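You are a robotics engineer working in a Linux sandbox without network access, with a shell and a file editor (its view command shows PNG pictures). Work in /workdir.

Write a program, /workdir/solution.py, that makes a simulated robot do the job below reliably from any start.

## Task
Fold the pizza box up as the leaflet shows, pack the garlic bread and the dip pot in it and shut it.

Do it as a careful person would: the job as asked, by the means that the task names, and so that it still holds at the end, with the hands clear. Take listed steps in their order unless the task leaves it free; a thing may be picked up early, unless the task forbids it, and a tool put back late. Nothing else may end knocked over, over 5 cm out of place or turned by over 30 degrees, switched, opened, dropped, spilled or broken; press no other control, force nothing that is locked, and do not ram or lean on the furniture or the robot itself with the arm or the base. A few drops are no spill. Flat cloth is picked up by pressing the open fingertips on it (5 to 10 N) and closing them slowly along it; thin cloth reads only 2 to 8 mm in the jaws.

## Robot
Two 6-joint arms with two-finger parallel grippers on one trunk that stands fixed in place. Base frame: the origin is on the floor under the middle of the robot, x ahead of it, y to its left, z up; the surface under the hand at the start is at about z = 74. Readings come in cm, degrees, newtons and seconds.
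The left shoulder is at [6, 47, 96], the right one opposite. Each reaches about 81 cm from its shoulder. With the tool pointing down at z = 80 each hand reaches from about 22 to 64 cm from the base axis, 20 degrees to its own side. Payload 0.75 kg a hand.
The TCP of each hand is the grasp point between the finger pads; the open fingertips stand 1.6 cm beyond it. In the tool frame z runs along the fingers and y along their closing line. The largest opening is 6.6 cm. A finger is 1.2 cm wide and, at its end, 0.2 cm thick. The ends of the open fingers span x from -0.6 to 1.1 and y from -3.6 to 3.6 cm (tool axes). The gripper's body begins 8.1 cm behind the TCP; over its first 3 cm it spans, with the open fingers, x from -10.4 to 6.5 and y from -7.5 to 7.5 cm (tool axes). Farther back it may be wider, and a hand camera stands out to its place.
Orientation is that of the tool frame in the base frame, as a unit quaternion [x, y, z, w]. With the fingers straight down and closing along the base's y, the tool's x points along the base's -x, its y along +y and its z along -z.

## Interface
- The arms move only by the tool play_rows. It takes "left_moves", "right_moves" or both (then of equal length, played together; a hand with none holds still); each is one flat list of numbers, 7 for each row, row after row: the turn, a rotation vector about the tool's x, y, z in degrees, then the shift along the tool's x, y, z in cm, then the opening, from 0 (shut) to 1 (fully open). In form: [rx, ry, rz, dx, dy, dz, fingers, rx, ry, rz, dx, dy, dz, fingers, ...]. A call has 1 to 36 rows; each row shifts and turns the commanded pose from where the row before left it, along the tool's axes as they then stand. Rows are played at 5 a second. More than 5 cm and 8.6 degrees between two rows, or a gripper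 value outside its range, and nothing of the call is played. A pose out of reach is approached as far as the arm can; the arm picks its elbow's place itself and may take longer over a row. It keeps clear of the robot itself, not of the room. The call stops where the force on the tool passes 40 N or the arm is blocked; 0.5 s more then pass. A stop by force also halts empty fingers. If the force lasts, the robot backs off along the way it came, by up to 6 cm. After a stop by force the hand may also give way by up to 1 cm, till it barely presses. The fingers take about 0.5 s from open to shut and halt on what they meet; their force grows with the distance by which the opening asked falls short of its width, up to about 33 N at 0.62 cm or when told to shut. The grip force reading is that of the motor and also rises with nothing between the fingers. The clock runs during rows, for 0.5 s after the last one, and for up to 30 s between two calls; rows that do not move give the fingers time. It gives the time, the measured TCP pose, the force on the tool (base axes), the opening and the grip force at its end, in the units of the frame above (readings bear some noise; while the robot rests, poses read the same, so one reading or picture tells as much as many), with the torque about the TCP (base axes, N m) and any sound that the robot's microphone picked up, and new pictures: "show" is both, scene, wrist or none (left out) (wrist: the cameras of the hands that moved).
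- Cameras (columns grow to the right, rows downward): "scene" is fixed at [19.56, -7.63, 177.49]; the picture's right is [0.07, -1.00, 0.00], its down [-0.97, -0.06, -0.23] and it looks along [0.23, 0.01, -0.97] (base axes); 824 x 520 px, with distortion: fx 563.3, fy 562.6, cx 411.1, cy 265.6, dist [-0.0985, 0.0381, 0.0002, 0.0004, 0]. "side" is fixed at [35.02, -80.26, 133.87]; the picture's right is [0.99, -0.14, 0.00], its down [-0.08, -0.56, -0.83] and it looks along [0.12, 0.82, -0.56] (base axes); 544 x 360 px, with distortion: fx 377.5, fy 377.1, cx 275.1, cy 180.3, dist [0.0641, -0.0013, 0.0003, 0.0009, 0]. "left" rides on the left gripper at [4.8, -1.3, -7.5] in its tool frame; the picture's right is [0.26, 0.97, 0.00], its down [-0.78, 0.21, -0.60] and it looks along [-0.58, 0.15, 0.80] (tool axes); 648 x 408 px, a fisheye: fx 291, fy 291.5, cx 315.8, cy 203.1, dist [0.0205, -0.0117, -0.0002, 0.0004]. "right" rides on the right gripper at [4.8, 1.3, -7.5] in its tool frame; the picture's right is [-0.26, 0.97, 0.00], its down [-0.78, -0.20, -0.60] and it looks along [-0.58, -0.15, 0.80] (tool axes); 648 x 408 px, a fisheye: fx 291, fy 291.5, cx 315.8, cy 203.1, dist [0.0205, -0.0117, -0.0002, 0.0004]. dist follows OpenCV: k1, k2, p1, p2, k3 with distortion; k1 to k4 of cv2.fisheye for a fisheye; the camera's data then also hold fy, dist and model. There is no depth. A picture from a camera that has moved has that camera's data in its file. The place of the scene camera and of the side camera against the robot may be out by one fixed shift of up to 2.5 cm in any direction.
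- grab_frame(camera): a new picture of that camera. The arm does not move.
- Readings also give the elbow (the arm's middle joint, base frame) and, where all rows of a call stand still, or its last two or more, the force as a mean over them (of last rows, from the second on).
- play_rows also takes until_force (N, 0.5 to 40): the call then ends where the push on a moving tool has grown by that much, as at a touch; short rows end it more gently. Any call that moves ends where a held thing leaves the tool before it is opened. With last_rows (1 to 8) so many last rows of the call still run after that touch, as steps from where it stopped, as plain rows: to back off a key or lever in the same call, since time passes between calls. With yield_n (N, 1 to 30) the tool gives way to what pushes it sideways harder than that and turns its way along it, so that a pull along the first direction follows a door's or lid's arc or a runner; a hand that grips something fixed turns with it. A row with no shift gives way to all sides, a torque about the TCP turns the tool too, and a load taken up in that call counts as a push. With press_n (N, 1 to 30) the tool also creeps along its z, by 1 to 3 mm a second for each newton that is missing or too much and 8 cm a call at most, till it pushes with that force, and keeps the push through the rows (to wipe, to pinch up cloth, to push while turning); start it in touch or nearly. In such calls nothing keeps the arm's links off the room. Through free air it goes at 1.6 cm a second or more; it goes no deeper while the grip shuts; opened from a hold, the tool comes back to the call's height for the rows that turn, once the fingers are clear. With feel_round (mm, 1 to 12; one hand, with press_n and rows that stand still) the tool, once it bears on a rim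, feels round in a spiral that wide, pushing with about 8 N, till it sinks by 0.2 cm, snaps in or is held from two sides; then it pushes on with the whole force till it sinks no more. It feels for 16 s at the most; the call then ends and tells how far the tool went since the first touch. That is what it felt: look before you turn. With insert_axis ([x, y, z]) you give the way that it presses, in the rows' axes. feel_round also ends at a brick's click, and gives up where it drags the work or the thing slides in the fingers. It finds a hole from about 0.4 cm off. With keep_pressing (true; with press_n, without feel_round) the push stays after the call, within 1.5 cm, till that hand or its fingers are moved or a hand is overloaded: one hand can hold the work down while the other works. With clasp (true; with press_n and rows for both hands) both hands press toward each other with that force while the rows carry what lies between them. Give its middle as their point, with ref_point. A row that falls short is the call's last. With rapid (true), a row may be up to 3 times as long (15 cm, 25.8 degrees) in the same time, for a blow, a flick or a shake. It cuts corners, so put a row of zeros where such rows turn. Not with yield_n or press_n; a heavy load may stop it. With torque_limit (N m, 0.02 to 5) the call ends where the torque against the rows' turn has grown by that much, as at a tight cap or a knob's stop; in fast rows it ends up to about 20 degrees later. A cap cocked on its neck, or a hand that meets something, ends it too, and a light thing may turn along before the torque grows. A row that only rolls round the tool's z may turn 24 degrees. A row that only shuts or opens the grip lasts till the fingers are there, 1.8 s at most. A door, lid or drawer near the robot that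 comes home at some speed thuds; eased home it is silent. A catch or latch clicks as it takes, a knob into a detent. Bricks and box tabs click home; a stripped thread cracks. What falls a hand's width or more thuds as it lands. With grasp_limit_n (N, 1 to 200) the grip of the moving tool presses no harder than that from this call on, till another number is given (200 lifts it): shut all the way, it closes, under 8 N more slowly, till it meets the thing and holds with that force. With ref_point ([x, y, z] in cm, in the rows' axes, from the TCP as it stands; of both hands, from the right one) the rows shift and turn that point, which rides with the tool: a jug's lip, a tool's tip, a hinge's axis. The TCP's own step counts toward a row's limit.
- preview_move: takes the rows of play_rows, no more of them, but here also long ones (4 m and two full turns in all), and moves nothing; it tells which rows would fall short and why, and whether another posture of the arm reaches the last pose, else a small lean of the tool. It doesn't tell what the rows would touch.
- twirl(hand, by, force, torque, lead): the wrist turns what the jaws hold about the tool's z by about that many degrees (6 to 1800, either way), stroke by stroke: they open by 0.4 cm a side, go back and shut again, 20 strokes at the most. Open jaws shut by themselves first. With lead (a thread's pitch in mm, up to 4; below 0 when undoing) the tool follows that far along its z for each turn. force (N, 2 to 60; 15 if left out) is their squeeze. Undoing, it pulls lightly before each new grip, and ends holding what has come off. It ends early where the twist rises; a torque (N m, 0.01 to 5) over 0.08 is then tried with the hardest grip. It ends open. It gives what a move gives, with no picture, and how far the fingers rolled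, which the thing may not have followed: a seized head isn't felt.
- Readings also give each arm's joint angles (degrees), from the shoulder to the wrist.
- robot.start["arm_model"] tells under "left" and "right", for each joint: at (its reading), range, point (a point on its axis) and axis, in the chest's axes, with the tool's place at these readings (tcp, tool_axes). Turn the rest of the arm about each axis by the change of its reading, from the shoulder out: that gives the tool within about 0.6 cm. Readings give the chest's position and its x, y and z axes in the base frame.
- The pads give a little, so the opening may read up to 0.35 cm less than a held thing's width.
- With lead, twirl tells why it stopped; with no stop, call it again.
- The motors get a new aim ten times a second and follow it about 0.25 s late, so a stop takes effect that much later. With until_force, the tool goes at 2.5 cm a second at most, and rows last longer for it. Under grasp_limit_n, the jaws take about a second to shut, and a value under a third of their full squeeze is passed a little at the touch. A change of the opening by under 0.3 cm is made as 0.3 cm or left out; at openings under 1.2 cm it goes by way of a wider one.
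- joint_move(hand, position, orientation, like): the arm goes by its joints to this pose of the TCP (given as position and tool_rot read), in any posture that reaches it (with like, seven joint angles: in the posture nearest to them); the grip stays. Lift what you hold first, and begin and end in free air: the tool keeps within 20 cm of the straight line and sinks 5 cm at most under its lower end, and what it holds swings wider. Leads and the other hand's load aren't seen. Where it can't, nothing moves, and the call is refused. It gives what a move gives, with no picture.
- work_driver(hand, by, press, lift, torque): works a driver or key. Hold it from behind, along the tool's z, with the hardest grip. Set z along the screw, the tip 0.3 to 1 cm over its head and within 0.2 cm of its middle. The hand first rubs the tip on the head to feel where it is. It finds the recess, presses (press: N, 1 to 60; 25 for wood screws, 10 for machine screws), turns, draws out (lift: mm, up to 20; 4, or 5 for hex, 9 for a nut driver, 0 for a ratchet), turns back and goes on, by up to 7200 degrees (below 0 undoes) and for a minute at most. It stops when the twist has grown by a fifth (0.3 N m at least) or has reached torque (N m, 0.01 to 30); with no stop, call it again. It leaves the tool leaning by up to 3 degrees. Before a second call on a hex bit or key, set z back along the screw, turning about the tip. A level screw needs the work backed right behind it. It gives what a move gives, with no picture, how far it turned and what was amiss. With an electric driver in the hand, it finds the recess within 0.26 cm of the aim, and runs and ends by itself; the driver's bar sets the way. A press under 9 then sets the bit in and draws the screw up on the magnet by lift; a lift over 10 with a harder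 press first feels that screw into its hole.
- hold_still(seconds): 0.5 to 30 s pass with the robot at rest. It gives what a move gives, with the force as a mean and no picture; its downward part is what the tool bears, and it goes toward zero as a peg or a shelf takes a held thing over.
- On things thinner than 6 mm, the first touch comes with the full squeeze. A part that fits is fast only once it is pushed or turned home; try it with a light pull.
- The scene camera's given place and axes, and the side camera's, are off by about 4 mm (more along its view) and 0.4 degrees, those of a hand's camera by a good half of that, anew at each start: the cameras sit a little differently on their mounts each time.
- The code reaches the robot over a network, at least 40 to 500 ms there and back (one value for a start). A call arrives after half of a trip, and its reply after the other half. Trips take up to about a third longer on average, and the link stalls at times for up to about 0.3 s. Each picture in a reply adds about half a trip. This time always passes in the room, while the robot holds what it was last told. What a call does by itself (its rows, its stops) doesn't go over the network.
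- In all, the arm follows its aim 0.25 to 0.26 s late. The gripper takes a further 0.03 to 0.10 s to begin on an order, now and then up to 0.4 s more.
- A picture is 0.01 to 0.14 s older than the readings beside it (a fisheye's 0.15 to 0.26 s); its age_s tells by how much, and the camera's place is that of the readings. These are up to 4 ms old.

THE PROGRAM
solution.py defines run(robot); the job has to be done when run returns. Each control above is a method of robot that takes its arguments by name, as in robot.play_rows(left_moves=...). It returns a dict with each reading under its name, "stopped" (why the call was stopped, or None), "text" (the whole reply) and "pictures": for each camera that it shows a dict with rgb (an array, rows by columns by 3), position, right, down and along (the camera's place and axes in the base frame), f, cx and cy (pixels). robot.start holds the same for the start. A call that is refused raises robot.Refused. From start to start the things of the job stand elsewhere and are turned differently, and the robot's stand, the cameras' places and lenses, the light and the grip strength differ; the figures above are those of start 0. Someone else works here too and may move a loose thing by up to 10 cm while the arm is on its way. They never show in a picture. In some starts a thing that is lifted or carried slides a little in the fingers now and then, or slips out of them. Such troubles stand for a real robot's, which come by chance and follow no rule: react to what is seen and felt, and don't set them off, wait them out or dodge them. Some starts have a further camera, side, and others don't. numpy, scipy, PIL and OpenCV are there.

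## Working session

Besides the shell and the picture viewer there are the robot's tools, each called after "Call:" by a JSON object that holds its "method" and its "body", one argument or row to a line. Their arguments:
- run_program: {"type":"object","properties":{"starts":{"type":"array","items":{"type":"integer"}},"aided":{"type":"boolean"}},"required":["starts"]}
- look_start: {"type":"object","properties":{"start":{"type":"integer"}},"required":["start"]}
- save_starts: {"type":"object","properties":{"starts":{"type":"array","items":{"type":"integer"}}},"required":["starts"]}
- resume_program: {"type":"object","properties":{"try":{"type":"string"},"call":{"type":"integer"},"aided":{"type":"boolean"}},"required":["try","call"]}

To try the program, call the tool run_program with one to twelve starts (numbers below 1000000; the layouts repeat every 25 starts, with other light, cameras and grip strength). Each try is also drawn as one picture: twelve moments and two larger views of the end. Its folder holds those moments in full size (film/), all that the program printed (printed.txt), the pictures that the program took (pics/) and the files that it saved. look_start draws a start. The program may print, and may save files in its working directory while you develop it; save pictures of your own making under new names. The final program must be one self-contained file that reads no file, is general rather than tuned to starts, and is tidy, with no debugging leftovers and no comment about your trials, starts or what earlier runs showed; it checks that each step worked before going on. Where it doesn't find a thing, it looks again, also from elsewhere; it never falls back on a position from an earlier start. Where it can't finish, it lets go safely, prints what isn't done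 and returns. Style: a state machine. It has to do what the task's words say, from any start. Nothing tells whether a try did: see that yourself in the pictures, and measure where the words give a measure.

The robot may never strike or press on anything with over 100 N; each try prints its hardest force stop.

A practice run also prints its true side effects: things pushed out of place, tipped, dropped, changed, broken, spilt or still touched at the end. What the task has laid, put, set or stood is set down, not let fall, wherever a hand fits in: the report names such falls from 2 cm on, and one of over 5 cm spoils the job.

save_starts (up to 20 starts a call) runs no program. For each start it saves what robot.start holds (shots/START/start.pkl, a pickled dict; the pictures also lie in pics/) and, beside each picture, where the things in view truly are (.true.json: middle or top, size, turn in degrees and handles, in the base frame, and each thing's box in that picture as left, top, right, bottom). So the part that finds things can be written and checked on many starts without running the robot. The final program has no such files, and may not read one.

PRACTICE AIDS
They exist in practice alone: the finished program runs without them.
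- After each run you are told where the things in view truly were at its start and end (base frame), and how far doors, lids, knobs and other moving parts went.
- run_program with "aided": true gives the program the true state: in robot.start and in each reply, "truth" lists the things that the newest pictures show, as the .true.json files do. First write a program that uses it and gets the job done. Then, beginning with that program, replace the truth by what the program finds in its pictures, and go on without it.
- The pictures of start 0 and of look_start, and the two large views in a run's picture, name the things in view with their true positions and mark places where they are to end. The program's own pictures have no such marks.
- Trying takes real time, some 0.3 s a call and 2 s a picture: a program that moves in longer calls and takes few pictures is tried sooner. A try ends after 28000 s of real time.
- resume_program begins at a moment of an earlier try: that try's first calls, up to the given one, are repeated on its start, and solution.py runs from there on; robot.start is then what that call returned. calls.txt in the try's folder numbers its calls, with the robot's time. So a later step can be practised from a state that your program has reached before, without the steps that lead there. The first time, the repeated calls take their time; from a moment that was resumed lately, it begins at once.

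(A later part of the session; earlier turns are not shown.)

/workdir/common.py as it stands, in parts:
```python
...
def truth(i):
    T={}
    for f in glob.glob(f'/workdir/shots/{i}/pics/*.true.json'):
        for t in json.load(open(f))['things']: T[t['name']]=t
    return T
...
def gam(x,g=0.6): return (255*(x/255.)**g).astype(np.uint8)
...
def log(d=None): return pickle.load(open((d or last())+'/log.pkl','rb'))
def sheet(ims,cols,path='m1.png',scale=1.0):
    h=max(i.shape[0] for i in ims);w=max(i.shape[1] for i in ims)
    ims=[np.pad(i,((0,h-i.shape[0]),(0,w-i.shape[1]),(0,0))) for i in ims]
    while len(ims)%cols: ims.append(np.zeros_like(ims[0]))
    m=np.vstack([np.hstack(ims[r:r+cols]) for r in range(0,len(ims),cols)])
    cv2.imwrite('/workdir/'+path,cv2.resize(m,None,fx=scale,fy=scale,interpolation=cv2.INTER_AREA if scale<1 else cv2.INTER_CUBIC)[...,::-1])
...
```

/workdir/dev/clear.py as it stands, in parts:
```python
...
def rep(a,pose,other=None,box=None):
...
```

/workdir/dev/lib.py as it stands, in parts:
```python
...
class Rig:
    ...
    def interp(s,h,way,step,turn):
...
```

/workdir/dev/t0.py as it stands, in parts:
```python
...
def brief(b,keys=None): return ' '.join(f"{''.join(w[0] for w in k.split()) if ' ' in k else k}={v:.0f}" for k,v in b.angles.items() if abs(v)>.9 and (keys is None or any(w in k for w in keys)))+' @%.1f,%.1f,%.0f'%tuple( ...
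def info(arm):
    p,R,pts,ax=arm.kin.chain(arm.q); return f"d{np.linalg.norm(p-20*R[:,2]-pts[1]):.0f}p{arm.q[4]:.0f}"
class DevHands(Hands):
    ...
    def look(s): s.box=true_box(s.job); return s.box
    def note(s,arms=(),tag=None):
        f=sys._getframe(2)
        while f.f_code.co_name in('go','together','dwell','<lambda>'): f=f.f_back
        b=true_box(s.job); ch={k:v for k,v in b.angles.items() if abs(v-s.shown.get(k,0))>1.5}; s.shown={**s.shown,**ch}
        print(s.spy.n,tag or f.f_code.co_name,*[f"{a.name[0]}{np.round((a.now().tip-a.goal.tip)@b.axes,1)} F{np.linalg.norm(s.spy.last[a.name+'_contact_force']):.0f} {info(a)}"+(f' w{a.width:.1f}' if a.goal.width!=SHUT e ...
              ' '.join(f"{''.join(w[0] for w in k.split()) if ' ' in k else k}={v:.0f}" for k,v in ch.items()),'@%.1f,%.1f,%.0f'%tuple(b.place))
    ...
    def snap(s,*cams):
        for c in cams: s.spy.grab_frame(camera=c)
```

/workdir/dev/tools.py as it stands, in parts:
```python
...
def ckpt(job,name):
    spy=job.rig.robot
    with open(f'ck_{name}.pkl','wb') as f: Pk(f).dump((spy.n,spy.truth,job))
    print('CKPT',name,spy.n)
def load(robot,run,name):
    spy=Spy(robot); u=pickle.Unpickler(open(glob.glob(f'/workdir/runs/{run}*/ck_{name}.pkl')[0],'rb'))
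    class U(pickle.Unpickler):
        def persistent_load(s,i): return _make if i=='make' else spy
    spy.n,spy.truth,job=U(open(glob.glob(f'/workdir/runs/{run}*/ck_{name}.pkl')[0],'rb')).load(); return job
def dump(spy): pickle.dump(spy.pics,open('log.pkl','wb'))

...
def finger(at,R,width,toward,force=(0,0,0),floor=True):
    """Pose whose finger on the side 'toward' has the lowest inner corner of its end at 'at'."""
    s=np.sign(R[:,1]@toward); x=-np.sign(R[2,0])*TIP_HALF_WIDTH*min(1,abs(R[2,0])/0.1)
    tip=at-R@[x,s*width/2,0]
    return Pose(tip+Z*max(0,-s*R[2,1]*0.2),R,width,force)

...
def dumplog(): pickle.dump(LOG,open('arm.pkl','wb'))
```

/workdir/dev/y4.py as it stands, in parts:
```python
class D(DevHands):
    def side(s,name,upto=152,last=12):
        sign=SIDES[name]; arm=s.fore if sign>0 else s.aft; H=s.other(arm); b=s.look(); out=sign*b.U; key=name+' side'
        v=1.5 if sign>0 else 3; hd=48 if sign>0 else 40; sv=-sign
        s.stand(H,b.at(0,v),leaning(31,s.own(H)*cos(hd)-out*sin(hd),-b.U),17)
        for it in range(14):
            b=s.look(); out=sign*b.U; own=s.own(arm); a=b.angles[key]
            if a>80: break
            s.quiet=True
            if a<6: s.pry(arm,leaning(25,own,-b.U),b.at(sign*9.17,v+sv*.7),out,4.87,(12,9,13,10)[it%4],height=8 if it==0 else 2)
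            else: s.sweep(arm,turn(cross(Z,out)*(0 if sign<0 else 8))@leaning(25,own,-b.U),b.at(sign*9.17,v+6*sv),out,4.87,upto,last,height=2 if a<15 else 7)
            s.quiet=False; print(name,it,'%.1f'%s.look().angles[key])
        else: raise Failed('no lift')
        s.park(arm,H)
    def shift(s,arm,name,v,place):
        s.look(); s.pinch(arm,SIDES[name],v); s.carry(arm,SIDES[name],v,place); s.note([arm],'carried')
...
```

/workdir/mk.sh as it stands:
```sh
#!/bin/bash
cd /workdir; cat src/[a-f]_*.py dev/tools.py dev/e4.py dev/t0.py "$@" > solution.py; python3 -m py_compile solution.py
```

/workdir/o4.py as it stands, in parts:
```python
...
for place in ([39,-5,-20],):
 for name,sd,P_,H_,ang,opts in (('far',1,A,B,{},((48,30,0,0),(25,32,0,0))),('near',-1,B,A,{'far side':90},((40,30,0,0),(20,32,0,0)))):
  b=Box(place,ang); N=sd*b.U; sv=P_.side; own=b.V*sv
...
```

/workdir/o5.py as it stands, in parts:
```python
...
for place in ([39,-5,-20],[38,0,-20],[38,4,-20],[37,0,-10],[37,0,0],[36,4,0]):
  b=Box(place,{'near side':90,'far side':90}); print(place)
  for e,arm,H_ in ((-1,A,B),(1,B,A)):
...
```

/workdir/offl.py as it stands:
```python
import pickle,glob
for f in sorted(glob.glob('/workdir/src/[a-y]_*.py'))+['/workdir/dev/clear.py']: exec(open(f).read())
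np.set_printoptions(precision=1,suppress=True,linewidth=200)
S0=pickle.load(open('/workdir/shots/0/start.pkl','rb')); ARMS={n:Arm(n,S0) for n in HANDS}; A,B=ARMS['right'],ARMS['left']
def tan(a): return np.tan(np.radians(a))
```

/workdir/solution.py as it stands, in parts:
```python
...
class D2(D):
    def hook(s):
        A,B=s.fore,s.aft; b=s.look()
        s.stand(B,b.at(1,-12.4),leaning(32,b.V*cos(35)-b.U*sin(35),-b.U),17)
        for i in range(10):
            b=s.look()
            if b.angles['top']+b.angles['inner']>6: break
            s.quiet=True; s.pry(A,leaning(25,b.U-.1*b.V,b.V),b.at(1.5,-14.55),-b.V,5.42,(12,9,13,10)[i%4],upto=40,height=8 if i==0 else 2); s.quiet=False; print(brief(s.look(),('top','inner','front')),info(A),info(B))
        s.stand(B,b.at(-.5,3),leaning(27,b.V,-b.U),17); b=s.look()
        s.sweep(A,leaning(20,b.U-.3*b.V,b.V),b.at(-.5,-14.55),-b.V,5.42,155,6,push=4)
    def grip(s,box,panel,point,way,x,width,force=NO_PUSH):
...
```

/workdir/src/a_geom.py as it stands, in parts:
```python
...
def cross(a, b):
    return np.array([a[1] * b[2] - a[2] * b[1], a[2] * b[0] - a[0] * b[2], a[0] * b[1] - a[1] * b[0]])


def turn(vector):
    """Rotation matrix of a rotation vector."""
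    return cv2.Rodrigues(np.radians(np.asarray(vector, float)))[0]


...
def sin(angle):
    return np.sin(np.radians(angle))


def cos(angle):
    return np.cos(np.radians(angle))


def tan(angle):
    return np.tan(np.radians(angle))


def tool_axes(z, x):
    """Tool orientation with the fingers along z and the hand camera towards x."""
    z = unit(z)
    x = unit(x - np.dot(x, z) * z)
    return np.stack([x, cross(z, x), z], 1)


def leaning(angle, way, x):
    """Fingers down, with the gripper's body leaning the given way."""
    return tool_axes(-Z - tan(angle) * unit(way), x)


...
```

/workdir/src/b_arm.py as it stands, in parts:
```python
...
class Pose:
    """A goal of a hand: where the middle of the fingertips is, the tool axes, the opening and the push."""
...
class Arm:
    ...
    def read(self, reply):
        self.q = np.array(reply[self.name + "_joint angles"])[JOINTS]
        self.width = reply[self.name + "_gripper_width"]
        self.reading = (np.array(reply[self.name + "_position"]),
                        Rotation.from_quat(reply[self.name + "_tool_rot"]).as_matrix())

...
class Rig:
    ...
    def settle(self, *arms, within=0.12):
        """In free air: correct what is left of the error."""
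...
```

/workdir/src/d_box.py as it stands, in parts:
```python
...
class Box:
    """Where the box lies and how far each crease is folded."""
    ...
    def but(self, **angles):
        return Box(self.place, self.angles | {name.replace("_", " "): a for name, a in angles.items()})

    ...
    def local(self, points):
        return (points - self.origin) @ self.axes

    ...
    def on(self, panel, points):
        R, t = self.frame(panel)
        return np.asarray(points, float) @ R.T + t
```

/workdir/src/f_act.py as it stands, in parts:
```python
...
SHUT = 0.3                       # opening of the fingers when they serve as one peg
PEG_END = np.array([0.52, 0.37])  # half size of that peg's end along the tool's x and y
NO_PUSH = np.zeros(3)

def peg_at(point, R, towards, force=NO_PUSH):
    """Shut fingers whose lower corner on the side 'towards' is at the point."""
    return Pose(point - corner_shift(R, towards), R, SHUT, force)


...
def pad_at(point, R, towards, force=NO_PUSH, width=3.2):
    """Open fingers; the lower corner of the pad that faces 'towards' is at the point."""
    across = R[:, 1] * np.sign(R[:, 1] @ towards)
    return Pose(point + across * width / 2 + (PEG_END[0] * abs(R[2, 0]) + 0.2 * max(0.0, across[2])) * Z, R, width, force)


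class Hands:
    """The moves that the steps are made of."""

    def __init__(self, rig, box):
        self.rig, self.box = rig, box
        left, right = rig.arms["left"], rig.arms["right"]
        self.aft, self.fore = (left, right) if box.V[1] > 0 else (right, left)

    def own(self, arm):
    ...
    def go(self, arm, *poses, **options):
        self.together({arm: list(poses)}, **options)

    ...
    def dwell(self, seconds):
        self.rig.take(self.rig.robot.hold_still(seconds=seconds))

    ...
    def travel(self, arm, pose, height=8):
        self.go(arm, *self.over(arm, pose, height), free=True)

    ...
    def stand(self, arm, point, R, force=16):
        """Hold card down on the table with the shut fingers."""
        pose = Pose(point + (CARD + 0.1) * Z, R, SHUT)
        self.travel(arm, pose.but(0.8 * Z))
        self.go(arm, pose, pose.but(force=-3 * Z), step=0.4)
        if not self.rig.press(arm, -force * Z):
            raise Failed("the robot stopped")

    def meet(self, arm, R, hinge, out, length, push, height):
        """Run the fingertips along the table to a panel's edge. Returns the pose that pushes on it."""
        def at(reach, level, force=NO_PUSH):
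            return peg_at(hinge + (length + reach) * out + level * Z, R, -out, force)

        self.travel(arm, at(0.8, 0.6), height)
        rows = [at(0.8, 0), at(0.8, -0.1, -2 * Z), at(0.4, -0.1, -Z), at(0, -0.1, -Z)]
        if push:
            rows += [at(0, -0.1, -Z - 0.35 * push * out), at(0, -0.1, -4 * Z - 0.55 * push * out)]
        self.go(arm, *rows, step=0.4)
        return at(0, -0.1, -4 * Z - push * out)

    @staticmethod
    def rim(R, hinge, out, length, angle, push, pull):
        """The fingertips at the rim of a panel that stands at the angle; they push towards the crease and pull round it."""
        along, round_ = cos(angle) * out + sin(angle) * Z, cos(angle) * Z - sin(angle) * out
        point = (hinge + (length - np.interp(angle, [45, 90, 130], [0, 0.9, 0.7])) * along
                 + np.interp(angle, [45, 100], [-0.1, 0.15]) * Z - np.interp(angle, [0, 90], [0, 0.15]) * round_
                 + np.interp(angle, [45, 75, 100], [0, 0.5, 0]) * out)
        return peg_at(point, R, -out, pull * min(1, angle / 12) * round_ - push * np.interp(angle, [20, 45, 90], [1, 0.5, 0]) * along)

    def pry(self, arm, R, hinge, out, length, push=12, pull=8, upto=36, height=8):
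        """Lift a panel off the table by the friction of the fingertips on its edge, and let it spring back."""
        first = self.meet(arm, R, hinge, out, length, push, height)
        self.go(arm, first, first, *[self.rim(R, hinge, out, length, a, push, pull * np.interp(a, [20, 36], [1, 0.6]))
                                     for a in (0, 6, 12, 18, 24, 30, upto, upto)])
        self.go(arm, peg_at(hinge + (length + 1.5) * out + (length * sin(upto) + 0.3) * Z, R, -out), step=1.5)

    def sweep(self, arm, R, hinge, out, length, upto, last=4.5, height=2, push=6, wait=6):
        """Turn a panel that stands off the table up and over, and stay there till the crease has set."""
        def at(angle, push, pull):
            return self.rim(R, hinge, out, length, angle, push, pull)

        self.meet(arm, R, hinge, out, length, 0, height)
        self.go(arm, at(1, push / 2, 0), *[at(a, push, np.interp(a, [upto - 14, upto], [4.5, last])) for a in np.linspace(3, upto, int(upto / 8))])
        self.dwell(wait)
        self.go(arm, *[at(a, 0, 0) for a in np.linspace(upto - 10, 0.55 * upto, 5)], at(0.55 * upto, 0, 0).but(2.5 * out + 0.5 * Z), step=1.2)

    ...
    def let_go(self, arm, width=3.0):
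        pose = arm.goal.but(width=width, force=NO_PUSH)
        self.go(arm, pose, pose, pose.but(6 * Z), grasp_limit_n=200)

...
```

View /workdir/runs/081_start1/film.png

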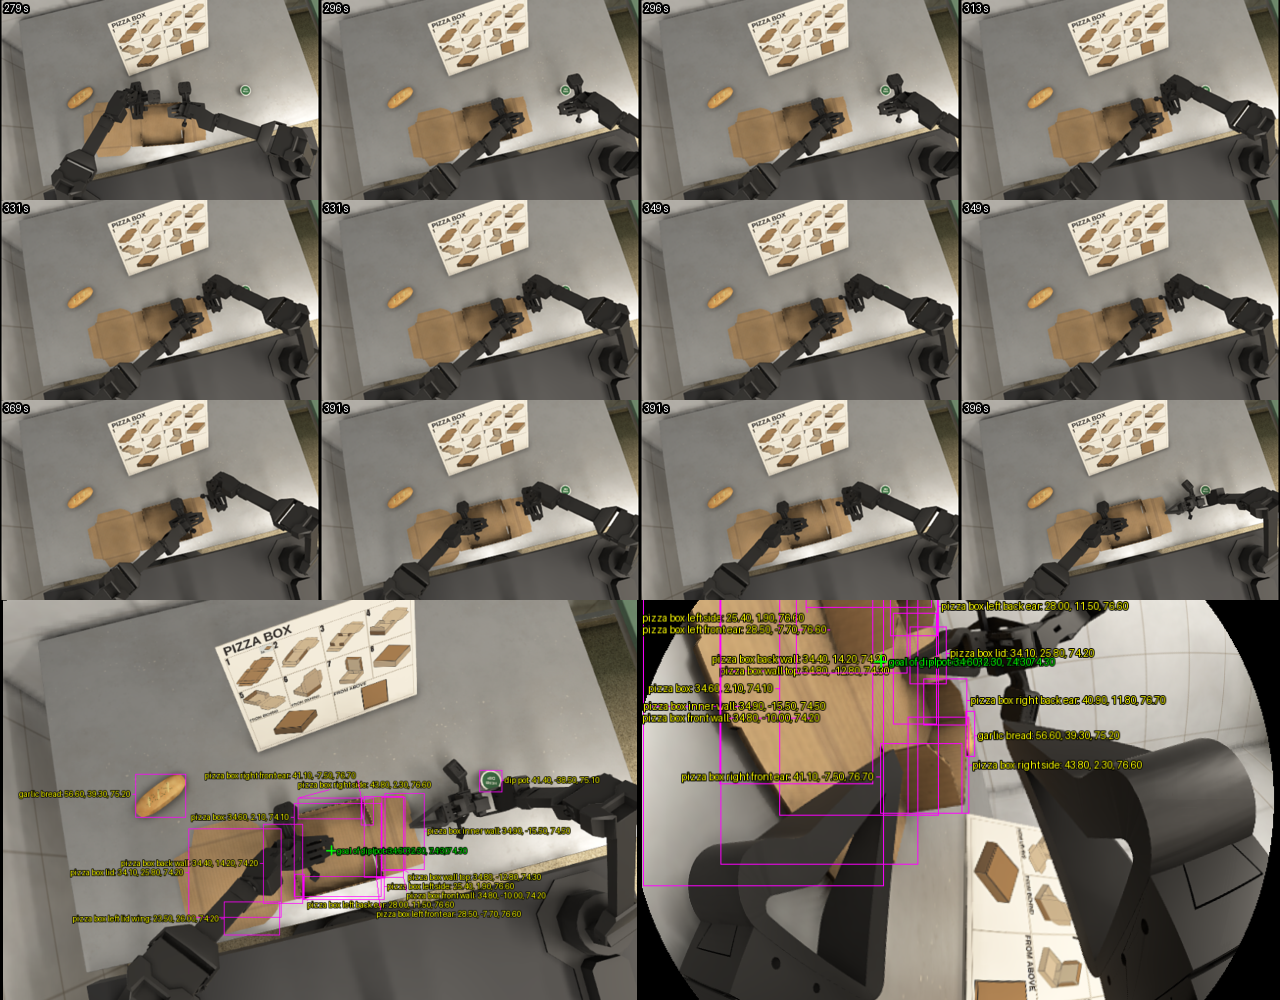

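```bash
cd /workdir; cat > o8.py <<'E'
exec(open('offl.py').read())
for pl in [(35.5,3,0),(36.5,5,6),(37,5,10)]:
  for sk in (0,.25):
    b=Box(pl,{'near side':88,'far side':88,'near front ear':83,'far front ear':83,'near back ear':83,'far back ear':83}); V,U=b.V,b.U
    H=Pose(b.at(0,-12.4,.4),leaning(35,V,-U),.3); H2=Pose(b.at(0,0,.4),leaning(27,V,-U),.3)
    print(pl,sk,rep(B,H,box=b),'|',rep(B,H2,box=b))
    R=leaning(35,-V+sk*U,-U)
    print('  ',rep(A,pad_at(b.at(0,-19.2,.2),R,V,width=3),H),'|',rep(A,pad_at(b.at(0,-16.5,3.8),R,V,width=1.4),H),'|',rep(A,pad_at(b.at(0,-13.7,4.5),R,V,width=1.4),H))
    print('  ',rep(A,pad_at(b.at(0,-9.8,4.2),R,V,width=4.8),H2),'|',rep(A,pad_at(b.at(0,-9.8,2),leaning(.01+sk*50,-U,-U),V,width=2),H2))
E
python3 o8.py
```

```text
(35.5, 3, 0) 0 d53 fr37 p33 r29 xmin29 far front ear:0.3 | d45 fr37 p30 r18 xmin29 base:1.7
   d36 fr73 p30 r-32 xmin29 gap3.4 | d37 fr64 p31 r-19 xmin29 gap2.7 | d39 fr61 p31 r-12 xmin29 gap0.1
   d42 fr54 p30 r1 xmin33 gap3.2 | d51 fr0 p59 r54 xmin29 gap0.0
(35.5, 3, 0) 0.25 d53 fr37 p33 r29 xmin29 far front ear:0.3 | d45 fr37 p30 r18 xmin29 base:1.7
   d39 fr60 p39 r-20 xmin31 gap3.0 | d40 fr55 p41 r-11 xmin31 gap2.6 | d41 fr53 p41 r-6 xmin34 gap0.0
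   d45 fr49 p42 r4 xmin34 gap3.0 | d48 fr-14 p48 r68 xmin27 gap0.0
(36.5, 5, 6) 0 d52 fr37 p29 r31 xmin31 far front ear:0.3 | d44 fr39 p26 r21 xmin30 base:1.7
   d41 fr61 p36 r-24 xmin33 gap3.4 | d41 fr55 p38 r-14 xmin33 gap2.7 | d43 fr53 p37 r-8 xmin33 gap0.1
   d46 fr48 p38 r2 xmin36 gap3.2 | d54 fr0 p64 r48 xmin31 gap0.0
(36.5, 5, 6) 0.25 d52 fr37 p29 r31 xmin31 far front ear:0.3 | d44 fr39 p26 r21 xmin30 base:1.7
   d43 fr51 p46 r-15 xmin34 gap3.0 | d44 fr48 p49 r-8 xmin34 gap2.6 | d46 fr47 p49 r-3 xmin36 gap0.0
   d49 fr44 p49 r5 xmin36 gap3.0 | d51 fr-13 p51 r59 xmin29 gap0.0
(37, 5, 10) 0 d52 fr34 p28 r37 xmin32 far front ear:0.3 | d44 fr37 p24 r26 xmin30 base:1.7
   d43 fr55 p41 r-22 xmin34 gap3.4 | d44 fr51 p43 r-14 xmin35 gap2.7 | d45 fr49 p42 r-9 xmin35 gap0.1
   d47 fr46 p42 r0 xmin36 gap3.2 | d54 fr0 p66 r43 xmin32 gap0.0
(37, 5, 10) 0.25 d52 fr34 p28 r37 xmin32 far front ear:0.3 | d44 fr37 p24 r26 xmin30 base:1.7
   d46 fr47 p51 r-15 xmin36 gap3.0 | d47 fr45 p54 r-9 xmin36 gap2.6 | d48 fr44 p54 r-4 xmin38 gap0.0
   d50 fr43 p54 r4 xmin37 gap3.0 | d51 fr-12 p51 r53 xmin30 gap0.0
```

```bash
cd /workdir; python3 - <<'E'
s=open('src/f_act.py').read()
a=s.index('def peg_at'); b=s.index('class Hands')
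s=s[:a]+'''def peg(R, towards):
    """Poses of the shut fingers, given by the place of their lower corner on the side 'towards'."""
    corner = PEG_END @ np.abs(towards @ R[:, :2]) * towards - PEG_END @ np.abs(R[2, :2]) * Z
    return lambda point, force=NO_PUSH: Pose(point - corner, R, SHUT, force)


def pad(R, towards, width):
    """Poses of the open fingers, given by the place of the lower corner of the pad that faces 'towards'."""
    across = R[:, 1] * np.sign(R[:, 1] @ towards)
    middle = across * width / 2 + (PEG_END[0] * abs(R[2, 0]) + 0.2 * max(0.0, across[2])) * Z
    return lambda point, force=NO_PUSH: Pose(point + middle, R, width, force)


'''+s[b:]
s=s.replace('def meet(self, arm, R,','def meet(self, arm, finger,').replace('return peg_at(hinge + (length + reach) * out + level * Z, R, -out, force)','return finger(hinge + (length + reach) * out + level * Z, force)')
s=s.replace('def rim(R,','def rim(finger,').replace('return peg_at(point, R, -out, pull','return finger(point, pull')
s=s.replace('def pry(self, arm, R,','def pry(self, arm, finger,').replace('self.meet(arm, R,','self.meet(arm, finger,').replace('self.rim(R,','self.rim(finger,')
s=s.replace('peg_at(hinge + (length + 1.5) * out + (length * sin(upto) + 0.3) * Z, R, -out)','finger(hinge + (length + 1.5) * out + (length * sin(upto) + 0.3) * Z)')
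s=s.replace('for a in (0, 6, 12, 18, 24, 30, upto, upto)])','for a in [*np.linspace(0, upto, 7), upto]])')
s=s.replace('def sweep(self, arm, R,','def sweep(self, arm, finger,')
open('src/f_act.py','w').write(s)
s=open('dev/y4.py').read()
s=s.replace("s.pry(arm,leaning(25,own,-b.U),","s.pry(arm,peg(leaning(25,own,-b.U),-out),").replace("turn(cross(Z,out)*(0 if sign<0 else 8))@leaning(25,own,-b.U),","peg(turn(cross(Z,out)*(0 if sign<0 else 8))@leaning(25,own,-b.U),-out),")
open('dev/y4.py','w').write(s)
E
cat > dev/y5.py <<'E'
class D2(D):
    def loosen(s):
        A,B=s.fore,s.aft; b=s.look()
        s.stand(B,b.at(0,0),leaning(25,b.V,-b.U),17)
        for i in range(6):
            b=s.look()
            if b.angles['front']>7: break
            s.pry(A,pad(leaning(8,-b.V,-b.U),b.V,3.2),b.at(0,-9.65),-b.V,10.32,(8,10,6)[i%3],pull=5,upto=33,height=8 if i==0 else 2); print(brief(s.look(),('top','inner','front')),info(A),info(B))
    def hook(s):
        A,B=s.fore,s.aft; b=s.look(); V=b.V
        e=b.local(b.on('inner',[0,-19.97,0])); R=leaning(35,-V+.15*b.U,-b.U); f=pad(R,V,2.6)
        s.travel(A,f(b.at(0,e[1]-1.2,.5)),2); s.go(A,f(b.at(0,e[1]+.6*(e[2]-.5),.25)),step=.5); s.rig.settle(A)
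        s.stand(B,b.at(0,-12.4),leaning(35,V,-b.U),17); s.note([A,B],'held'); b=s.look(); h=b.at(0,-14.55)
        P=lambda a,F=0:pad(R,V,np.interp(a,[10,55],[2.6,1.6]))(h+4.8*(sin(a)*Z-cos(a)*V),F*(cos(a)*Z+sin(a)*V)+F*.6*(cos(a)*V-sin(a)*Z))
        s.go(A,*[P(a,7) for a in np.arange(6,36,5)]); s.go(A,*[P(a,5) for a in np.arange(40,71,6)]); s.dwell(3)
        s.go(A,P(55),P(40),P(30).but(-1.5*V),step=1.2)
        s.stand(B,b.at(0,2),leaning(27,V,-b.U),17); b=s.look(); ckpt(s.job,'bent')
        s.sweep(A,peg(leaning(25,-V+.15*b.U,-b.U),V),b.at(0,-14.55),-b.V,5.42,155,6,push=4)
def run(robot):
    job=load(robot,'077','ears'); d=D2(job); spy=d.spy
    try:
        d.shift(d.aft,'near',2,[35.5,2.5,0]); d.let_go(d.aft); d.loosen(); ckpt(job,'loose'); d.hook(); ckpt(job,'hook')
    except Failed as e: print('FAILED',e)
    print(brief(d.look())); dumplog(); dump(spy)
E
python3 - <<'E'
s=open('/workdir/src/f_act.py').read()
s=s.replace('''push=6, wait=6):
        """Turn''','''push=6, wait=6, start=0):
        """Turn''')
s=s.replace('''        self.meet(arm, finger, hinge, out, length, 0, height)
        self.go(arm, at(1, push / 2, 0), *[at(a, push, np.interp(a, [upto - 14, upto], [4.5, last])) for a in np.linspace(3, upto, int(upto / 8))])
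''','''        if start < 15:
            self.meet(arm, finger, hinge, out, length, 0, height)
        else:
            self.travel(arm, finger(hinge + (length + 1.2) * out + max(0.5, length * sin(start) - 1.2) * Z), height)
        angles = np.linspace(max(3, start - 10), upto, int((upto - start) / 8) + 1)
        self.go(arm, at(angles[0] - 2, push / 2, 0), *[at(a, push, np.interp(a, [upto - 14, upto], [4.5, last])) for a in angles])
''')
open('/workdir/src/f_act.py','w').write(s)
E
sed -i "s/155,6,push=4)/155,6,push=4,start=b.angles['top']+b.angles['front'])/" dev/y5.py
./mk.sh dev/y4.py dev/y5.py
```

```text
(no output)
```

Call:
{"method": "resume_program", "body": {
  "try": "077_start1",
  "call": 111,
  "aided": true
}}

```text
start 1: the program ran to its end; ended at 373 s after 44 calls; force stops 0; side effects: pizza box is still touched; picture: runs/082_start1/film.png
truly, at the start (base frame, cm): pizza box middle [38.6, -1.4, 74.1], turned 7.0 degrees; garlic bread middle [56.6, 39.3, 75.2], turned 115.0 degrees; pizza box inside top [38.5, -1.2, 74.3], turned 7.0 degrees; dip pot middle [41.4, -38.5, 75.1], turned 73.0 degrees; pizza box back wall middle [37.0, 10.6, 74.1], turned to -0.0 degrees (shut 90.0, open 0.0); pizza box left back ear middle [25.5, 9.0, 74.1], turned to 0.0 degrees (shut 90.0, open 0.0); pizza box lid middle [35.5, 22.1, 74.1], turned to 0.0 degrees (shut 90.0, open 0.0); pizza box left lid wing middle [24.9, 21.1, 74.1], turned to 0.0 degrees (shut 90.0, open 0.0); pizza box right back ear middle [48.5, 12.1, 74.1], turned to 0.0 degrees (shut 90.0, open 0.0); pizza box left side middle [27.0, -2.9, 74.1], turned to 0.0 degrees (shut 90.0, open 0.0); pizza box left front ear middle [28.7, -15.1, 74.1], turned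 to -0.0 degrees (shut 90.0, open 0.0); pizza box right lid wing middle [46.0, 23.8, 74.1], turned to 0.0 degrees (shut 90.0, open 0.0); pizza box front wall middle [40.1, -13.4, 74.1], turned to -0.0 degrees (shut 90.0, open 0.0); pizza box wall top middle [40.5, -16.2, 74.1], turned to -0.0 degrees (shut 90.0, open 0.0); pizza box inner wall middle [40.9, -18.9, 74.1], turned to 0.0 degrees (shut 90.0, open 0.0); pizza box right side middle [50.1, 0.1, 74.1], turned to 0.0 degrees (shut 90.0, open 0.0)
truly, at the end (base frame, cm): pizza box middle [34.8, 4.2, 74.1], turned 0.0 degrees; garlic bread middle [56.6, 39.3, 75.2], turned 115.0 degrees; pizza box inside top [34.8, 4.4, 74.3], turned 0.0 degrees; dip pot middle [41.4, -38.5, 75.1], turned 73.0 degrees; pizza box inner wall middle [34.7, -9.9, 77.9], turned to 1.5 degrees (shut 90.0, open 0.0); pizza box wall top middle [34.7, -10.3, 75.1], turned to 89.4 degrees (shut 90.0, open 0.0); pizza box right side middle [44.0, 4.1, 76.6], turned to 88.1 degrees (shut 90.0, open 0.0); pizza box front wall middle [34.7, -7.9, 74.5], turned to 7.5 degrees (shut 90.0, open 0.0); pizza box right back ear middle [41.3, 13.8, 76.7], turned to 83.8 degrees (shut 90.0, open 0.0); pizza box left side middle [25.6, 4.3, 76.6], turned to 88.5 degrees (shut 90.0, open 0.0); pizza box back wall middle [34.9, 16.3, 74.1], turned to 0.0 degrees (shut 90.0, open 0.0); pizza box left back ear middle [28.4, 13.8, 76.7], turned to 85.1 degrees (shut 90.0, open 0.0); pizza box right front ear middle [41.0, -5.6, 76.7], turned to 81.2 degrees (shut 90.0, open 0.0); pizza box left front ear middle [28.4, -5.4, 76.7], turned to 83.7 degrees (shut 90.0, open 0.0); pizza box lid middle [34.9, 27.9, 74.1], turned to -0.0 degrees (shut 90.0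, open 0.0); pizza box right lid wing middle [45.6, 28.2, 74.2], turned to 0.1 degrees (shut 90.0, open 0.0)
truly, parts that move: pizza box back wall turns from 90 (shut) to 0 (open) degrees: -0 at the start, -0.4 to -0 on the way, 0 at the end; pizza box left back ear turns from 90 (shut) to 0 (open) degrees: 0 at the start, 0 to 85.2 on the way, 85.1 at the end; pizza box lid turns from 90 (shut) to 0 (open) degrees: 0 at the start, 0 to 0.1 on the way, -0 at the end; pizza box left lid wing turns from 90 (shut) to 0 (open) degrees: 0 at the start, 0 to 0.1 on the way, 0.1 at the end; pizza box right back ear turns from 90 (shut) to 0 (open) degrees: 0 at the start, 0 to 83.9 on the way, 83.8 at the end; pizza box left side turns from 90 (shut) to 0 (open) degrees: 0 at the start, 0 to 90.9 on the way, 88.5 at the end; pizza box left front ear turns from 90 (shut) to 0 (open) degrees: -0 at the start, -0 to 98.6 on the way, 83.7 at the end; pizza box right lid wing turns from 90 (shut) to 0 (open) degrees: 0 at the start, 0 to 0.1 on the way, 0.1 at the end
113 pinch l[-0.   0.1 -0.2] F7 d39p28 w0.2 ns=90 nfe=83 nbe=85 fs=88 ffe=81 fbe=84 @35.2,3.8,-9
114 carried l[ 0.   0.2 -0.1] F14 d40p26 w0.2  @35.5,2.7,0
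121 pry r[-0.2  0.2 -0.1] F12 d43p46 w3.4 front=20 top=13 inner=12 @35.6,2.6,0
122 pry r[-0.2  0.2 -0.2] F17 d41p45 w3.2 front=3 top=-1 inner=-1 @35.6,2.6,0
front=3 top=-1 nfe=83 ffe=81 @35.6,2.6,0 d41p45 d46p31
125 pry r[-0.   0.3 -0. ] F11 d43p46 w3.3 front=25 top=10 inner=9 @35.5,2.6,0
126 pry r[-0.1  0.  -0.1] F18 d41p45 w3.2 front=5 top=-0 inner=-0 @35.5,2.6,0
front=5 nfe=83 ffe=81 @35.5,2.6,0 d41p45 d46p31
129 pry r[-0.2  0.2 -0.1] F12 d43p46 w3.3 front=25 top=9 inner=8 @35.5,2.6,0
130 pry r[-0.1  0.2 -0.2] F17 d41p45 w3.2 front=6 top=-0 inner=0 @35.5,2.6,0
front=6 nfe=83 ffe=81 @35.5,2.6,0 d41p45 d46p31
133 pry r[-0.1  0.3  0.2] F11 d43p46 w3.3 front=27 top=8 inner=7 @35.5,2.6,0
134 pry r[-0.1  0.1 -0.1] F18 d41p45 w3.2 front=7 top=-0 inner=0 @35.5,2.6,0
front=7 nfe=83 ffe=81 @35.5,2.6,0 d41p45 d46p31
137 pry r[-0.   0.3  0.1] F11 d43p46 w3.3 front=27 top=8 inner=7 @35.5,2.6,0
138 pry r[ 0.   0.2 -0.1] F18 d41p45 w3.2 front=8 top=-0 inner=0 @35.5,2.6,0
front=8 nfe=83 ffe=81 @35.5,2.6,0 d41p45 d46p31
CKPT loose 138
140 hook r[ 0.1 -0.1 -0. ] F13 d37p37 w2.6  @35.5,2.6,0
144 held r[0.2 0.1 0. ] F10 d38p37 w2.7 l[-0.   0.1 -0.3] F21 d53p32 front=0 top=4 inner=3 @35.3,3.1,0
145 hook r[0.  0.6 0.5] F13 d38p38 w2.2 top=30 inner=14 @35.3,3.1,0
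146 hook r[-0.1  0.2  0. ] F11 d39p38 w1.6 top=62 @35.3,3.1,0
147 dwelt top=66 inner=12 @35.3,3.1,0
148 hook r[-0.   0.1  0.2] F13 d37p38 w2.3 top=34 inner=1 @35.3,3.1,0
CKPT bent 151
153 sweep r[-0.  -0.4 -0.6] F21 d44p36 front=4 top=150 inner=9 nfe=98 ffe=98 @35.1,3.8,0
154 dwelt top=152 @35.1,3.8,0
155 sweep r[0.1 0.  0. ] F17 d39p38 front=8 top=89 inner=2 ns=88 nfe=84 ffe=81 @35.1,3.8,0
CKPT hook 155
front=8 top=89 inner=2 ns=88 nfe=84 nbe=85 fs=88 ffe=81 fbe=84 @35.1,3.8,0
```

```bash
cd /workdir
cat > dev/y6.py <<'E'
class D3(D2):
    def wall(s):
        A,B=s.fore,s.aft; b=s.look(); V=b.V
        s.stand(B,b.at(0,5.5),leaning(27,V,-b.U),16); b=s.look(); V=b.V
        f=peg(leaning(27,-V+.15*b.U,-b.U),V); h=b.at(0,-9.65); L=5.0
        def P(a,F=0,off=0):
            al,rd=sin(a)*Z-cos(a)*V,cos(a)*Z+sin(a)*V; r=np.interp(a,[20,50],[L,4.0])
            return f(h+r*al-np.interp(a,[20,50,90],[.3,.6,.15])*rd+.15*Z-off*V,F*rd-F*np.interp(a,[20,60],[1.2,0])*al)
        s.travel(A,P(6,0,1),7)
        s.go(A,P(6),P(6,2),*[P(a,5) for a in np.arange(10,46,5)],step=.6); s.go(A,*[P(a,5) for a in np.arange(50,91,5)]); s.dwell(5)
        s.go(A,*[P(a) for a in (80,70,60,50)],P(45,0,1.5),step=1.2)
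    def roll(s):
        A,B=s.fore,s.aft; b=s.look(); V=b.V
        def S(v,w,lean,width,F=NO_PUSH):
            return pad(tool_axes(-Z+tan(lean)*V+np.interp(lean,[0,25],[.15,-.1])*b.U,-b.U),V,width)(b.at(0,v,w),F)
        def lead(a,e,lean,width,r=4.3,F=NO_PUSH):
            v,w=-9.65-4.9*cos(a)+r*cos(e)-.2*sin(e),.15+4.9*sin(a)+r*sin(e)+.2*cos(e)
            return S(v-width*cos(lean),w-width*sin(lean),lean,width,F)
        a0=b.angles['front']; e0=180-a0-b.angles['top']
        p=lead(a0,e0,33,5.6); s.travel(A,p.but(-1.2*V+1.2*Z),7)
        s.go(A,*[lead(a0+t*(89-a0),e0*(1-t)+3*t,33,5.6-.3*t,F=3*t*V) for t in np.linspace(0,1,8)],step=1)
        for lean in (20,8,0):
            w=4.45/cos(lean); s.go(A,S(-9.8,5.25-w*sin(lean)-.1,lean,w,3*V-3*Z),step=.5,swing=3)
        ckpt(s.job,'flat')
        for e in (20,35,50,65,80,90):
            v,w=-8.96+3.7*cos(e)+.15*sin(e),5.05-3.7*sin(e)+.15*cos(e)
            s.go(A,S(-9.8,w,0,v+9.8,(3-3*sin(e))*V-6*cos(e)*Z),step=.4)
        ckpt(s.job,'down')
        p=A.goal.but(width=0,force=NO_PUSH); s.go(A,p,p,p); p=p.but(width=3); s.go(A,p,p,p.but(8*Z))
def run(robot):
    job=load(robot,'082','hook'); d=D3(job); spy=d.spy
    try:
        d.wall(); ckpt(job,'wall'); d.roll(); ckpt(job,'front'); d.snap('left')
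    except Failed as e: print('FAILED',e)
    print(brief(d.look())); dumplog(); dump(spy)
E
./mk.sh dev/y4.py dev/y5.py dev/y6.py
```

```text
(no output)
```

Call:
{"method": "resume_program", "body": {
  "try": "082_start1",
  "call": 155,
  "aided": true
}}

```text
start 1: the program ran to its end; ended at 411 s after 22 calls; force stops 0; side effects: pizza box is still touched; picture: runs/083_start1/film.png
truly, at the start (base frame, cm): pizza box middle [38.6, -1.4, 74.1], turned 7.0 degrees; garlic bread middle [56.6, 39.3, 75.2], turned 115.0 degrees; pizza box inside top [38.5, -1.2, 74.3], turned 7.0 degrees; dip pot middle [41.4, -38.5, 75.1], turned 73.0 degrees; pizza box back wall middle [37.0, 10.6, 74.1], turned to -0.0 degrees (shut 90.0, open 0.0); pizza box left back ear middle [25.5, 9.0, 74.1], turned to 0.0 degrees (shut 90.0, open 0.0); pizza box lid middle [35.5, 22.1, 74.1], turned to 0.0 degrees (shut 90.0, open 0.0); pizza box left lid wing middle [24.9, 21.1, 74.1], turned to 0.0 degrees (shut 90.0, open 0.0); pizza box right back ear middle [48.5, 12.1, 74.1], turned to 0.0 degrees (shut 90.0, open 0.0); pizza box left side middle [27.0, -2.9, 74.1], turned to 0.0 degrees (shut 90.0, open 0.0); pizza box left front ear middle [28.7, -15.1, 74.1], turned to -0.0 degrees (shut 90.0, open 0.0); pizza box right lid wing middle [46.0, 23.8, 74.1], turned to 0.0 degrees (shut 90.0, open 0.0); pizza box front wall middle [40.1, -13.4, 74.1], turned to -0.0 degrees (shut 90.0, open 0.0); pizza box wall top middle [40.5, -16.2, 74.1], turned to -0.0 degrees (shut 90.0, open 0.0); pizza box inner wall middle [40.9, -18.9, 74.1], turned to 0.0 degrees (shut 90.0, open 0.0); pizza box right side middle [50.1, 0.1, 74.1], turned to 0.0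 degrees (shut 90.0, open 0.0)
truly, at the end (base frame, cm): pizza box middle [34.7, 4.5, 74.1], turned -1.0 degrees; garlic bread middle [56.6, 39.3, 75.2], turned 115.0 degrees; pizza box inside top [34.7, 4.7, 74.3], turned -1.0 degrees; dip pot middle [41.4, -38.5, 75.1], turned 73.0 degrees; pizza box inner wall middle [34.6, -5.4, 79.1], turned to 30.1 degrees (shut 90.0, open 0.0); pizza box back wall middle [34.8, 16.6, 74.2], turned to 0.0 degrees (shut 90.0, open 0.0); pizza box right back ear middle [41.1, 14.1, 76.5], turned to 83.8 degrees (shut 90.0, open 0.0); pizza box wall top middle [34.6, -8.0, 78.2], turned to 82.3 degrees (shut 90.0, open 0.0); pizza box left back ear middle [28.3, 14.1, 76.6], turned to 85.1 degrees (shut 90.0, open 0.0); pizza box front wall middle [34.6, -6.7, 76.1], turned to 51.5 degrees (shut 90.0, open 0.0); pizza box right side middle [43.8, 4.4, 76.6], turned to 91.2 degrees (shut 90.0, open 0.0); pizza box right front ear middle [40.8, -5.0, 76.5], turned to 88.3 degrees (shut 90.0, open 0.0); pizza box left front ear middle [28.3, -4.9, 76.7], turned to 86.6 degrees (shut 90.0, open 0.0); pizza box left side middle [25.5, 4.6, 76.6], turned to 89.0 degrees (shut 90.0, open 0.0); pizza box lid middle [34.9, 28.2, 74.2], turned to -0.0 degrees (shut 90.0, open 0.0); pizza box right lid wing middle [45.5, 28.5, 74.2], turned to 0.1 degrees (shut 90.0, open 0.0)
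truly, parts that move: pizza box back wall turns from 90 (shut) to 0 (open) degrees: -0 at the start, -0.4 to -0 on the way, 0 at the end; pizza box left back ear turns from 90 (shut) to 0 (open) degrees: 0 at the start, 0 to 85.2 on the way, 85.1 at the end; pizza box lid turns from 90 (shut) to 0 (open) degrees: 0 at the start, 0 to 0.1 on the way, -0 at the end; pizza box left lid wing turns from 90 (shut) to 0 (open) degrees: 0 at the start, 0 to 0.1 on the way, 0.1 at the end; pizza box right back ear turns from 90 (shut) to 0 (open) degrees: 0 at the start, 0 to 83.9 on the way, 83.8 at the end; pizza box left side turns from 90 (shut) to 0 (open) degrees: 0 at the start, 0 to 91.7 on the way, 89 at the end; pizza box left front ear turns from 90 (shut) to 0 (open) degrees: -0 at the start, -0 to 103.8 on the way, 86.6 at the end; pizza box right lid wing turns from 90 (shut) to 0 (open) degrees: 0 at the start, 0 to 0.1 on the way, 0.1 at the end
160 wall r[ 0.1 -0.1  0.5] F17 d42p35 front=43 top=89 ns=88 nfe=84 nbe=85 fs=86 ffe=83 fbe=84 @35.0,4.1,0
161 wall r[0.1 0.3 0.6] F21 d44p38 front=91 top=79 nfe=101 ffe=103 @35.0,4.1,0
162 dwelt  @35.0,4.1,0
163 wall r[ 0.1 -0.   0.1] F17 d41p35 front=49 nfe=84 ffe=84 @35.0,4.1,0
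CKPT wall 163
165 roll r[ 0.1 -0.   0.1] F20 d45p36 w5.4 front=85 top=89 nfe=104 ffe=102 @35.0,4.1,0
166 roll r[-0.1 -0.1 -0.3] F19 d47p43 w4.8 front=87 top=96 inner=2 ns=91 fs=91 ffe=100 @35.0,4.1,0
167 roll r[-0.1 -0.1 -0.4] F22 d50p51 w4.6 inner=4 ffe=90 @35.0,4.1,0
168 roll r[-0.1 -0.1 -0.5] F25 d51p59 w4.6  @35.0,4.1,0
CKPT flat 168
169 roll r[-0.1  0.   0.6] F24 d51p58 w4.5 top=92 inner=11 @35.0,4.1,0
170 roll r[0.  0.2 1.3] F31 d51p57 w4.5 top=90 inner=16 @35.0,4.1,0
171 roll r[-0.1  0.6  1.7] F32 d51p56 w4.4 top=86 inner=24 nfe=101 @35.0,4.2,0
172 roll r[ 0.1  0.1 -0.2] F8 d50p53 w2.6 front=91 top=99 inner=56 nfe=92 ffe=92 @35.0,4.2,0
173 roll r[0.1 0.4 0.2] F23 d50p52 w2.2 inner=61 nfe=90 ffe=90 @35.0,4.1,0
174 roll r[0.1 0.6 0.2] F29 d50p51 w2.2 front=89 top=97 @35.0,4.1,0
CKPT down 174
175 roll r[0.1 0.6 0.3] F27 d50p51 w2.2  @35.0,4.1,-1
176 roll r[ 0.1 -0.1 -0.3] F9 d50p62 w3.0 front=52 top=82 inner=30 ns=89 nfe=87 @35.0,4.1,-1
CKPT front 176
front=52 top=82 inner=30 ns=89 nfe=87 nbe=85 fs=91 ffe=88 fbe=84 @35.0,4.1,-1
```

```bash
cd /workdir; cat > dev/r.py <<'E'
def run(robot):
    job=load(robot,'083','down'); d=D3(job); spy=d.spy; A,B=d.fore,d.aft
    try:
        b=d.look(); d.snap('left','right')
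        for t in spy.truth.values():
            if 'inner' in t['name'] or 'top' in t['name'] or 'front wall' in t['name']: print(t)
        d.go(B,B.goal.but(2*Z,force=NO_PUSH),Pose(b.at(0,4,3),leaning(35,b.V,b.V),6.6)); d.snap('left')
        d.go(B,Pose(b.at(-3,1,2),leaning(40,b.V,b.V),6.6)); d.snap('left')
    except Failed as e: print('FAILED',e)
    print(brief(d.look())); dumplog(); dump(spy)
E
./mk.sh dev/y4.py dev/y5.py dev/y6.py dev/r.py
```

```text
(no output)
```

Call:
{"method": "resume_program", "body": {
  "try": "083_start1",
  "call": 174,
  "aided": true
}}

```text
start 1: the program ran to its end; ended at 412 s after 6 calls; force stops 0; side effects: pizza box front is still touched; pizza box inner is still touched; picture: runs/084_start1/film.png
truly, at the start (base frame, cm): pizza box middle [38.6, -1.4, 74.1], turned 7.0 degrees; garlic bread middle [56.6, 39.3, 75.2], turned 115.0 degrees; pizza box inside top [38.5, -1.2, 74.3], turned 7.0 degrees; dip pot middle [41.4, -38.5, 75.1], turned 73.0 degrees; pizza box back wall middle [37.0, 10.6, 74.1], turned to -0.0 degrees (shut 90.0, open 0.0); pizza box left back ear middle [25.5, 9.0, 74.1], turned to 0.0 degrees (shut 90.0, open 0.0); pizza box lid middle [35.5, 22.1, 74.1], turned to 0.0 degrees (shut 90.0, open 0.0); pizza box left lid wing middle [24.9, 21.1, 74.1], turned to 0.0 degrees (shut 90.0, open 0.0); pizza box right back ear middle [48.5, 12.1, 74.1], turned to 0.0 degrees (shut 90.0, open 0.0); pizza box left side middle [27.0, -2.9, 74.1], turned to 0.0 degrees (shut 90.0, open 0.0); pizza box left front ear middle [28.7, -15.1, 74.1], turned to -0.0 degrees (shut 90.0, open 0.0); pizza box right lid wing middle [46.0, 23.8, 74.1], turned to 0.0 degrees (shut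 90.0, open 0.0); pizza box front wall middle [40.1, -13.4, 74.1], turned to -0.0 degrees (shut 90.0, open 0.0); pizza box wall top middle [40.5, -16.2, 74.1], turned to -0.0 degrees (shut 90.0, open 0.0); pizza box inner wall middle [40.9, -18.9, 74.1], turned to 0.0 degrees (shut 90.0, open 0.0); pizza box right side middle [50.1, 0.1, 74.1], turned to 0.0 degrees (shut 90.0, open 0.0)
truly, at the end (base frame, cm): pizza box middle [34.7, 4.3, 74.2], turned 0.0 degrees; garlic bread middle [56.6, 39.3, 75.2], turned 115.0 degrees; pizza box inside top [34.7, 4.4, 74.3], turned 0.0 degrees; dip pot middle [41.4, -38.5, 75.1], turned 73.0 degrees; pizza box inner wall middle [34.6, -3.9, 76.8], turned to 62.8 degrees (shut 90.0, open 0.0); pizza box front wall middle [34.6, -5.4, 76.7], turned to 88.7 degrees (shut 90.0, open 0.0); pizza box wall top middle [34.6, -5.1, 79.0], turned to 96.5 degrees (shut 90.0, open 0.0); pizza box right front ear middle [40.8, -5.1, 76.6], turned to 89.6 degrees (shut 90.0, open 0.0); pizza box left front ear middle [28.4, -5.0, 76.6], turned to 89.6 degrees (shut 90.0, open 0.0); pizza box left side middle [25.6, 4.3, 76.6], turned to 90.7 degrees (shut 90.0, open 0.0); pizza box left back ear middle [28.4, 13.9, 76.6], turned to 85.1 degrees (shut 90.0, open 0.0); pizza box back wall middle [34.8, 16.4, 74.1], turned to 0.1 degrees (shut 90.0, open 0.0); pizza box right side middle [43.8, 4.2, 76.6], turned to 91.2 degrees (shut 90.0, open 0.0); pizza box right back ear middle [41.1, 13.8, 76.5], turned to 83.8 degrees (shut 90.0, open 0.0); pizza box lid middle [34.9, 28.0, 74.1], turned to -0.0 degrees (shut 90.0, open 0.0); pizza box left lid wing middle [24.2, 28.4, 74.2], turned to 0.1 degrees (shut 90.0, open 0.0)
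truly, parts that move: pizza box back wall turns from 90 (shut) to 0 (open) degrees: -0 at the start, -0 to 0.1 on the way, 0.1 at the end; pizza box left back ear turns from 90 (shut) to 0 (open) degrees: 0 at the start, 0 to 85.1 on the way, 85.1 at the end; pizza box lid turns from 90 (shut) to 0 (open) degrees: 0 at the start, 0 to 0 on the way, -0 at the end; pizza box left lid wing turns from 90 (shut) to 0 (open) degrees: 0 at the start, 0 to 0.1 on the way, 0.1 at the end; pizza box right back ear turns from 90 (shut) to 0 (open) degrees: 0 at the start, 0 to 83.8 on the way, 83.8 at the end; pizza box left side turns from 90 (shut) to 0 (open) degrees: 0 at the start, 0 to 91.7 on the way, 90.7 at the end; pizza box left front ear turns from 90 (shut) to 0 (open) degrees: -0 at the start, -0 to 103.8 on the way, 89.6 at the end; pizza box right lid wing turns from 90 (shut) to 0 (open) degrees: 0 at the start, 0 to 0.1 on the way, 0.1 at the end
{'name': 'pizza box front wall', 'centre': [34.6, -5.2, 76.6], 'moves': 'turns', 'axis': [-1.0, 0.01, 0.0], 'pivot': [34.6, -5.1, 74.2], 'now': 88.7, 'shut_open': [90.0, 0.0]}
{'name': 'pizza box wall top', 'centre': [34.6, -4.9, 79.0], 'moves': 'turns', 'axis': [-1.0, 0.01, 0.0], 'pivot': [34.6, -5.2, 79.0], 'now': 97.3, 'shut_open': [90.0, 0.0]}
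{'name': 'pizza box inner wall', 'centre': [34.6, -3.6, 76.7], 'handles': [[34.6, -3.0, 75.2]], 'moves': 'turns', 'axis': [-1.0, 0.01, 0.0], 'pivot': [34.6, -4.6, 79.0], 'now': 61.6, 'shut_open': [90.0, 0.0]}
177 run l[ 0.2 -0.1  0.1] F13 d40p28 w6.6 front=89 top=97 inner=62 ns=91 nfe=90 nbe=85 fs=91 ffe=90 fbe=84 @35.0,3.9,0
179 run l[0.4 0.2 0.1] F5 d39p26 w6.6  @35.0,3.9,0
front=89 top=96 inner=63 ns=91 nfe=90 nbe=85 fs=91 ffe=90 fbe=84 @35.0,3.9,0
```

```bash
cd /workdir; python3 -c "
from common import *
L=log(); sheet([gam(l['pic']['rgb']) for l in L],2,scale=1.2)"
```

```text
(no output)
```

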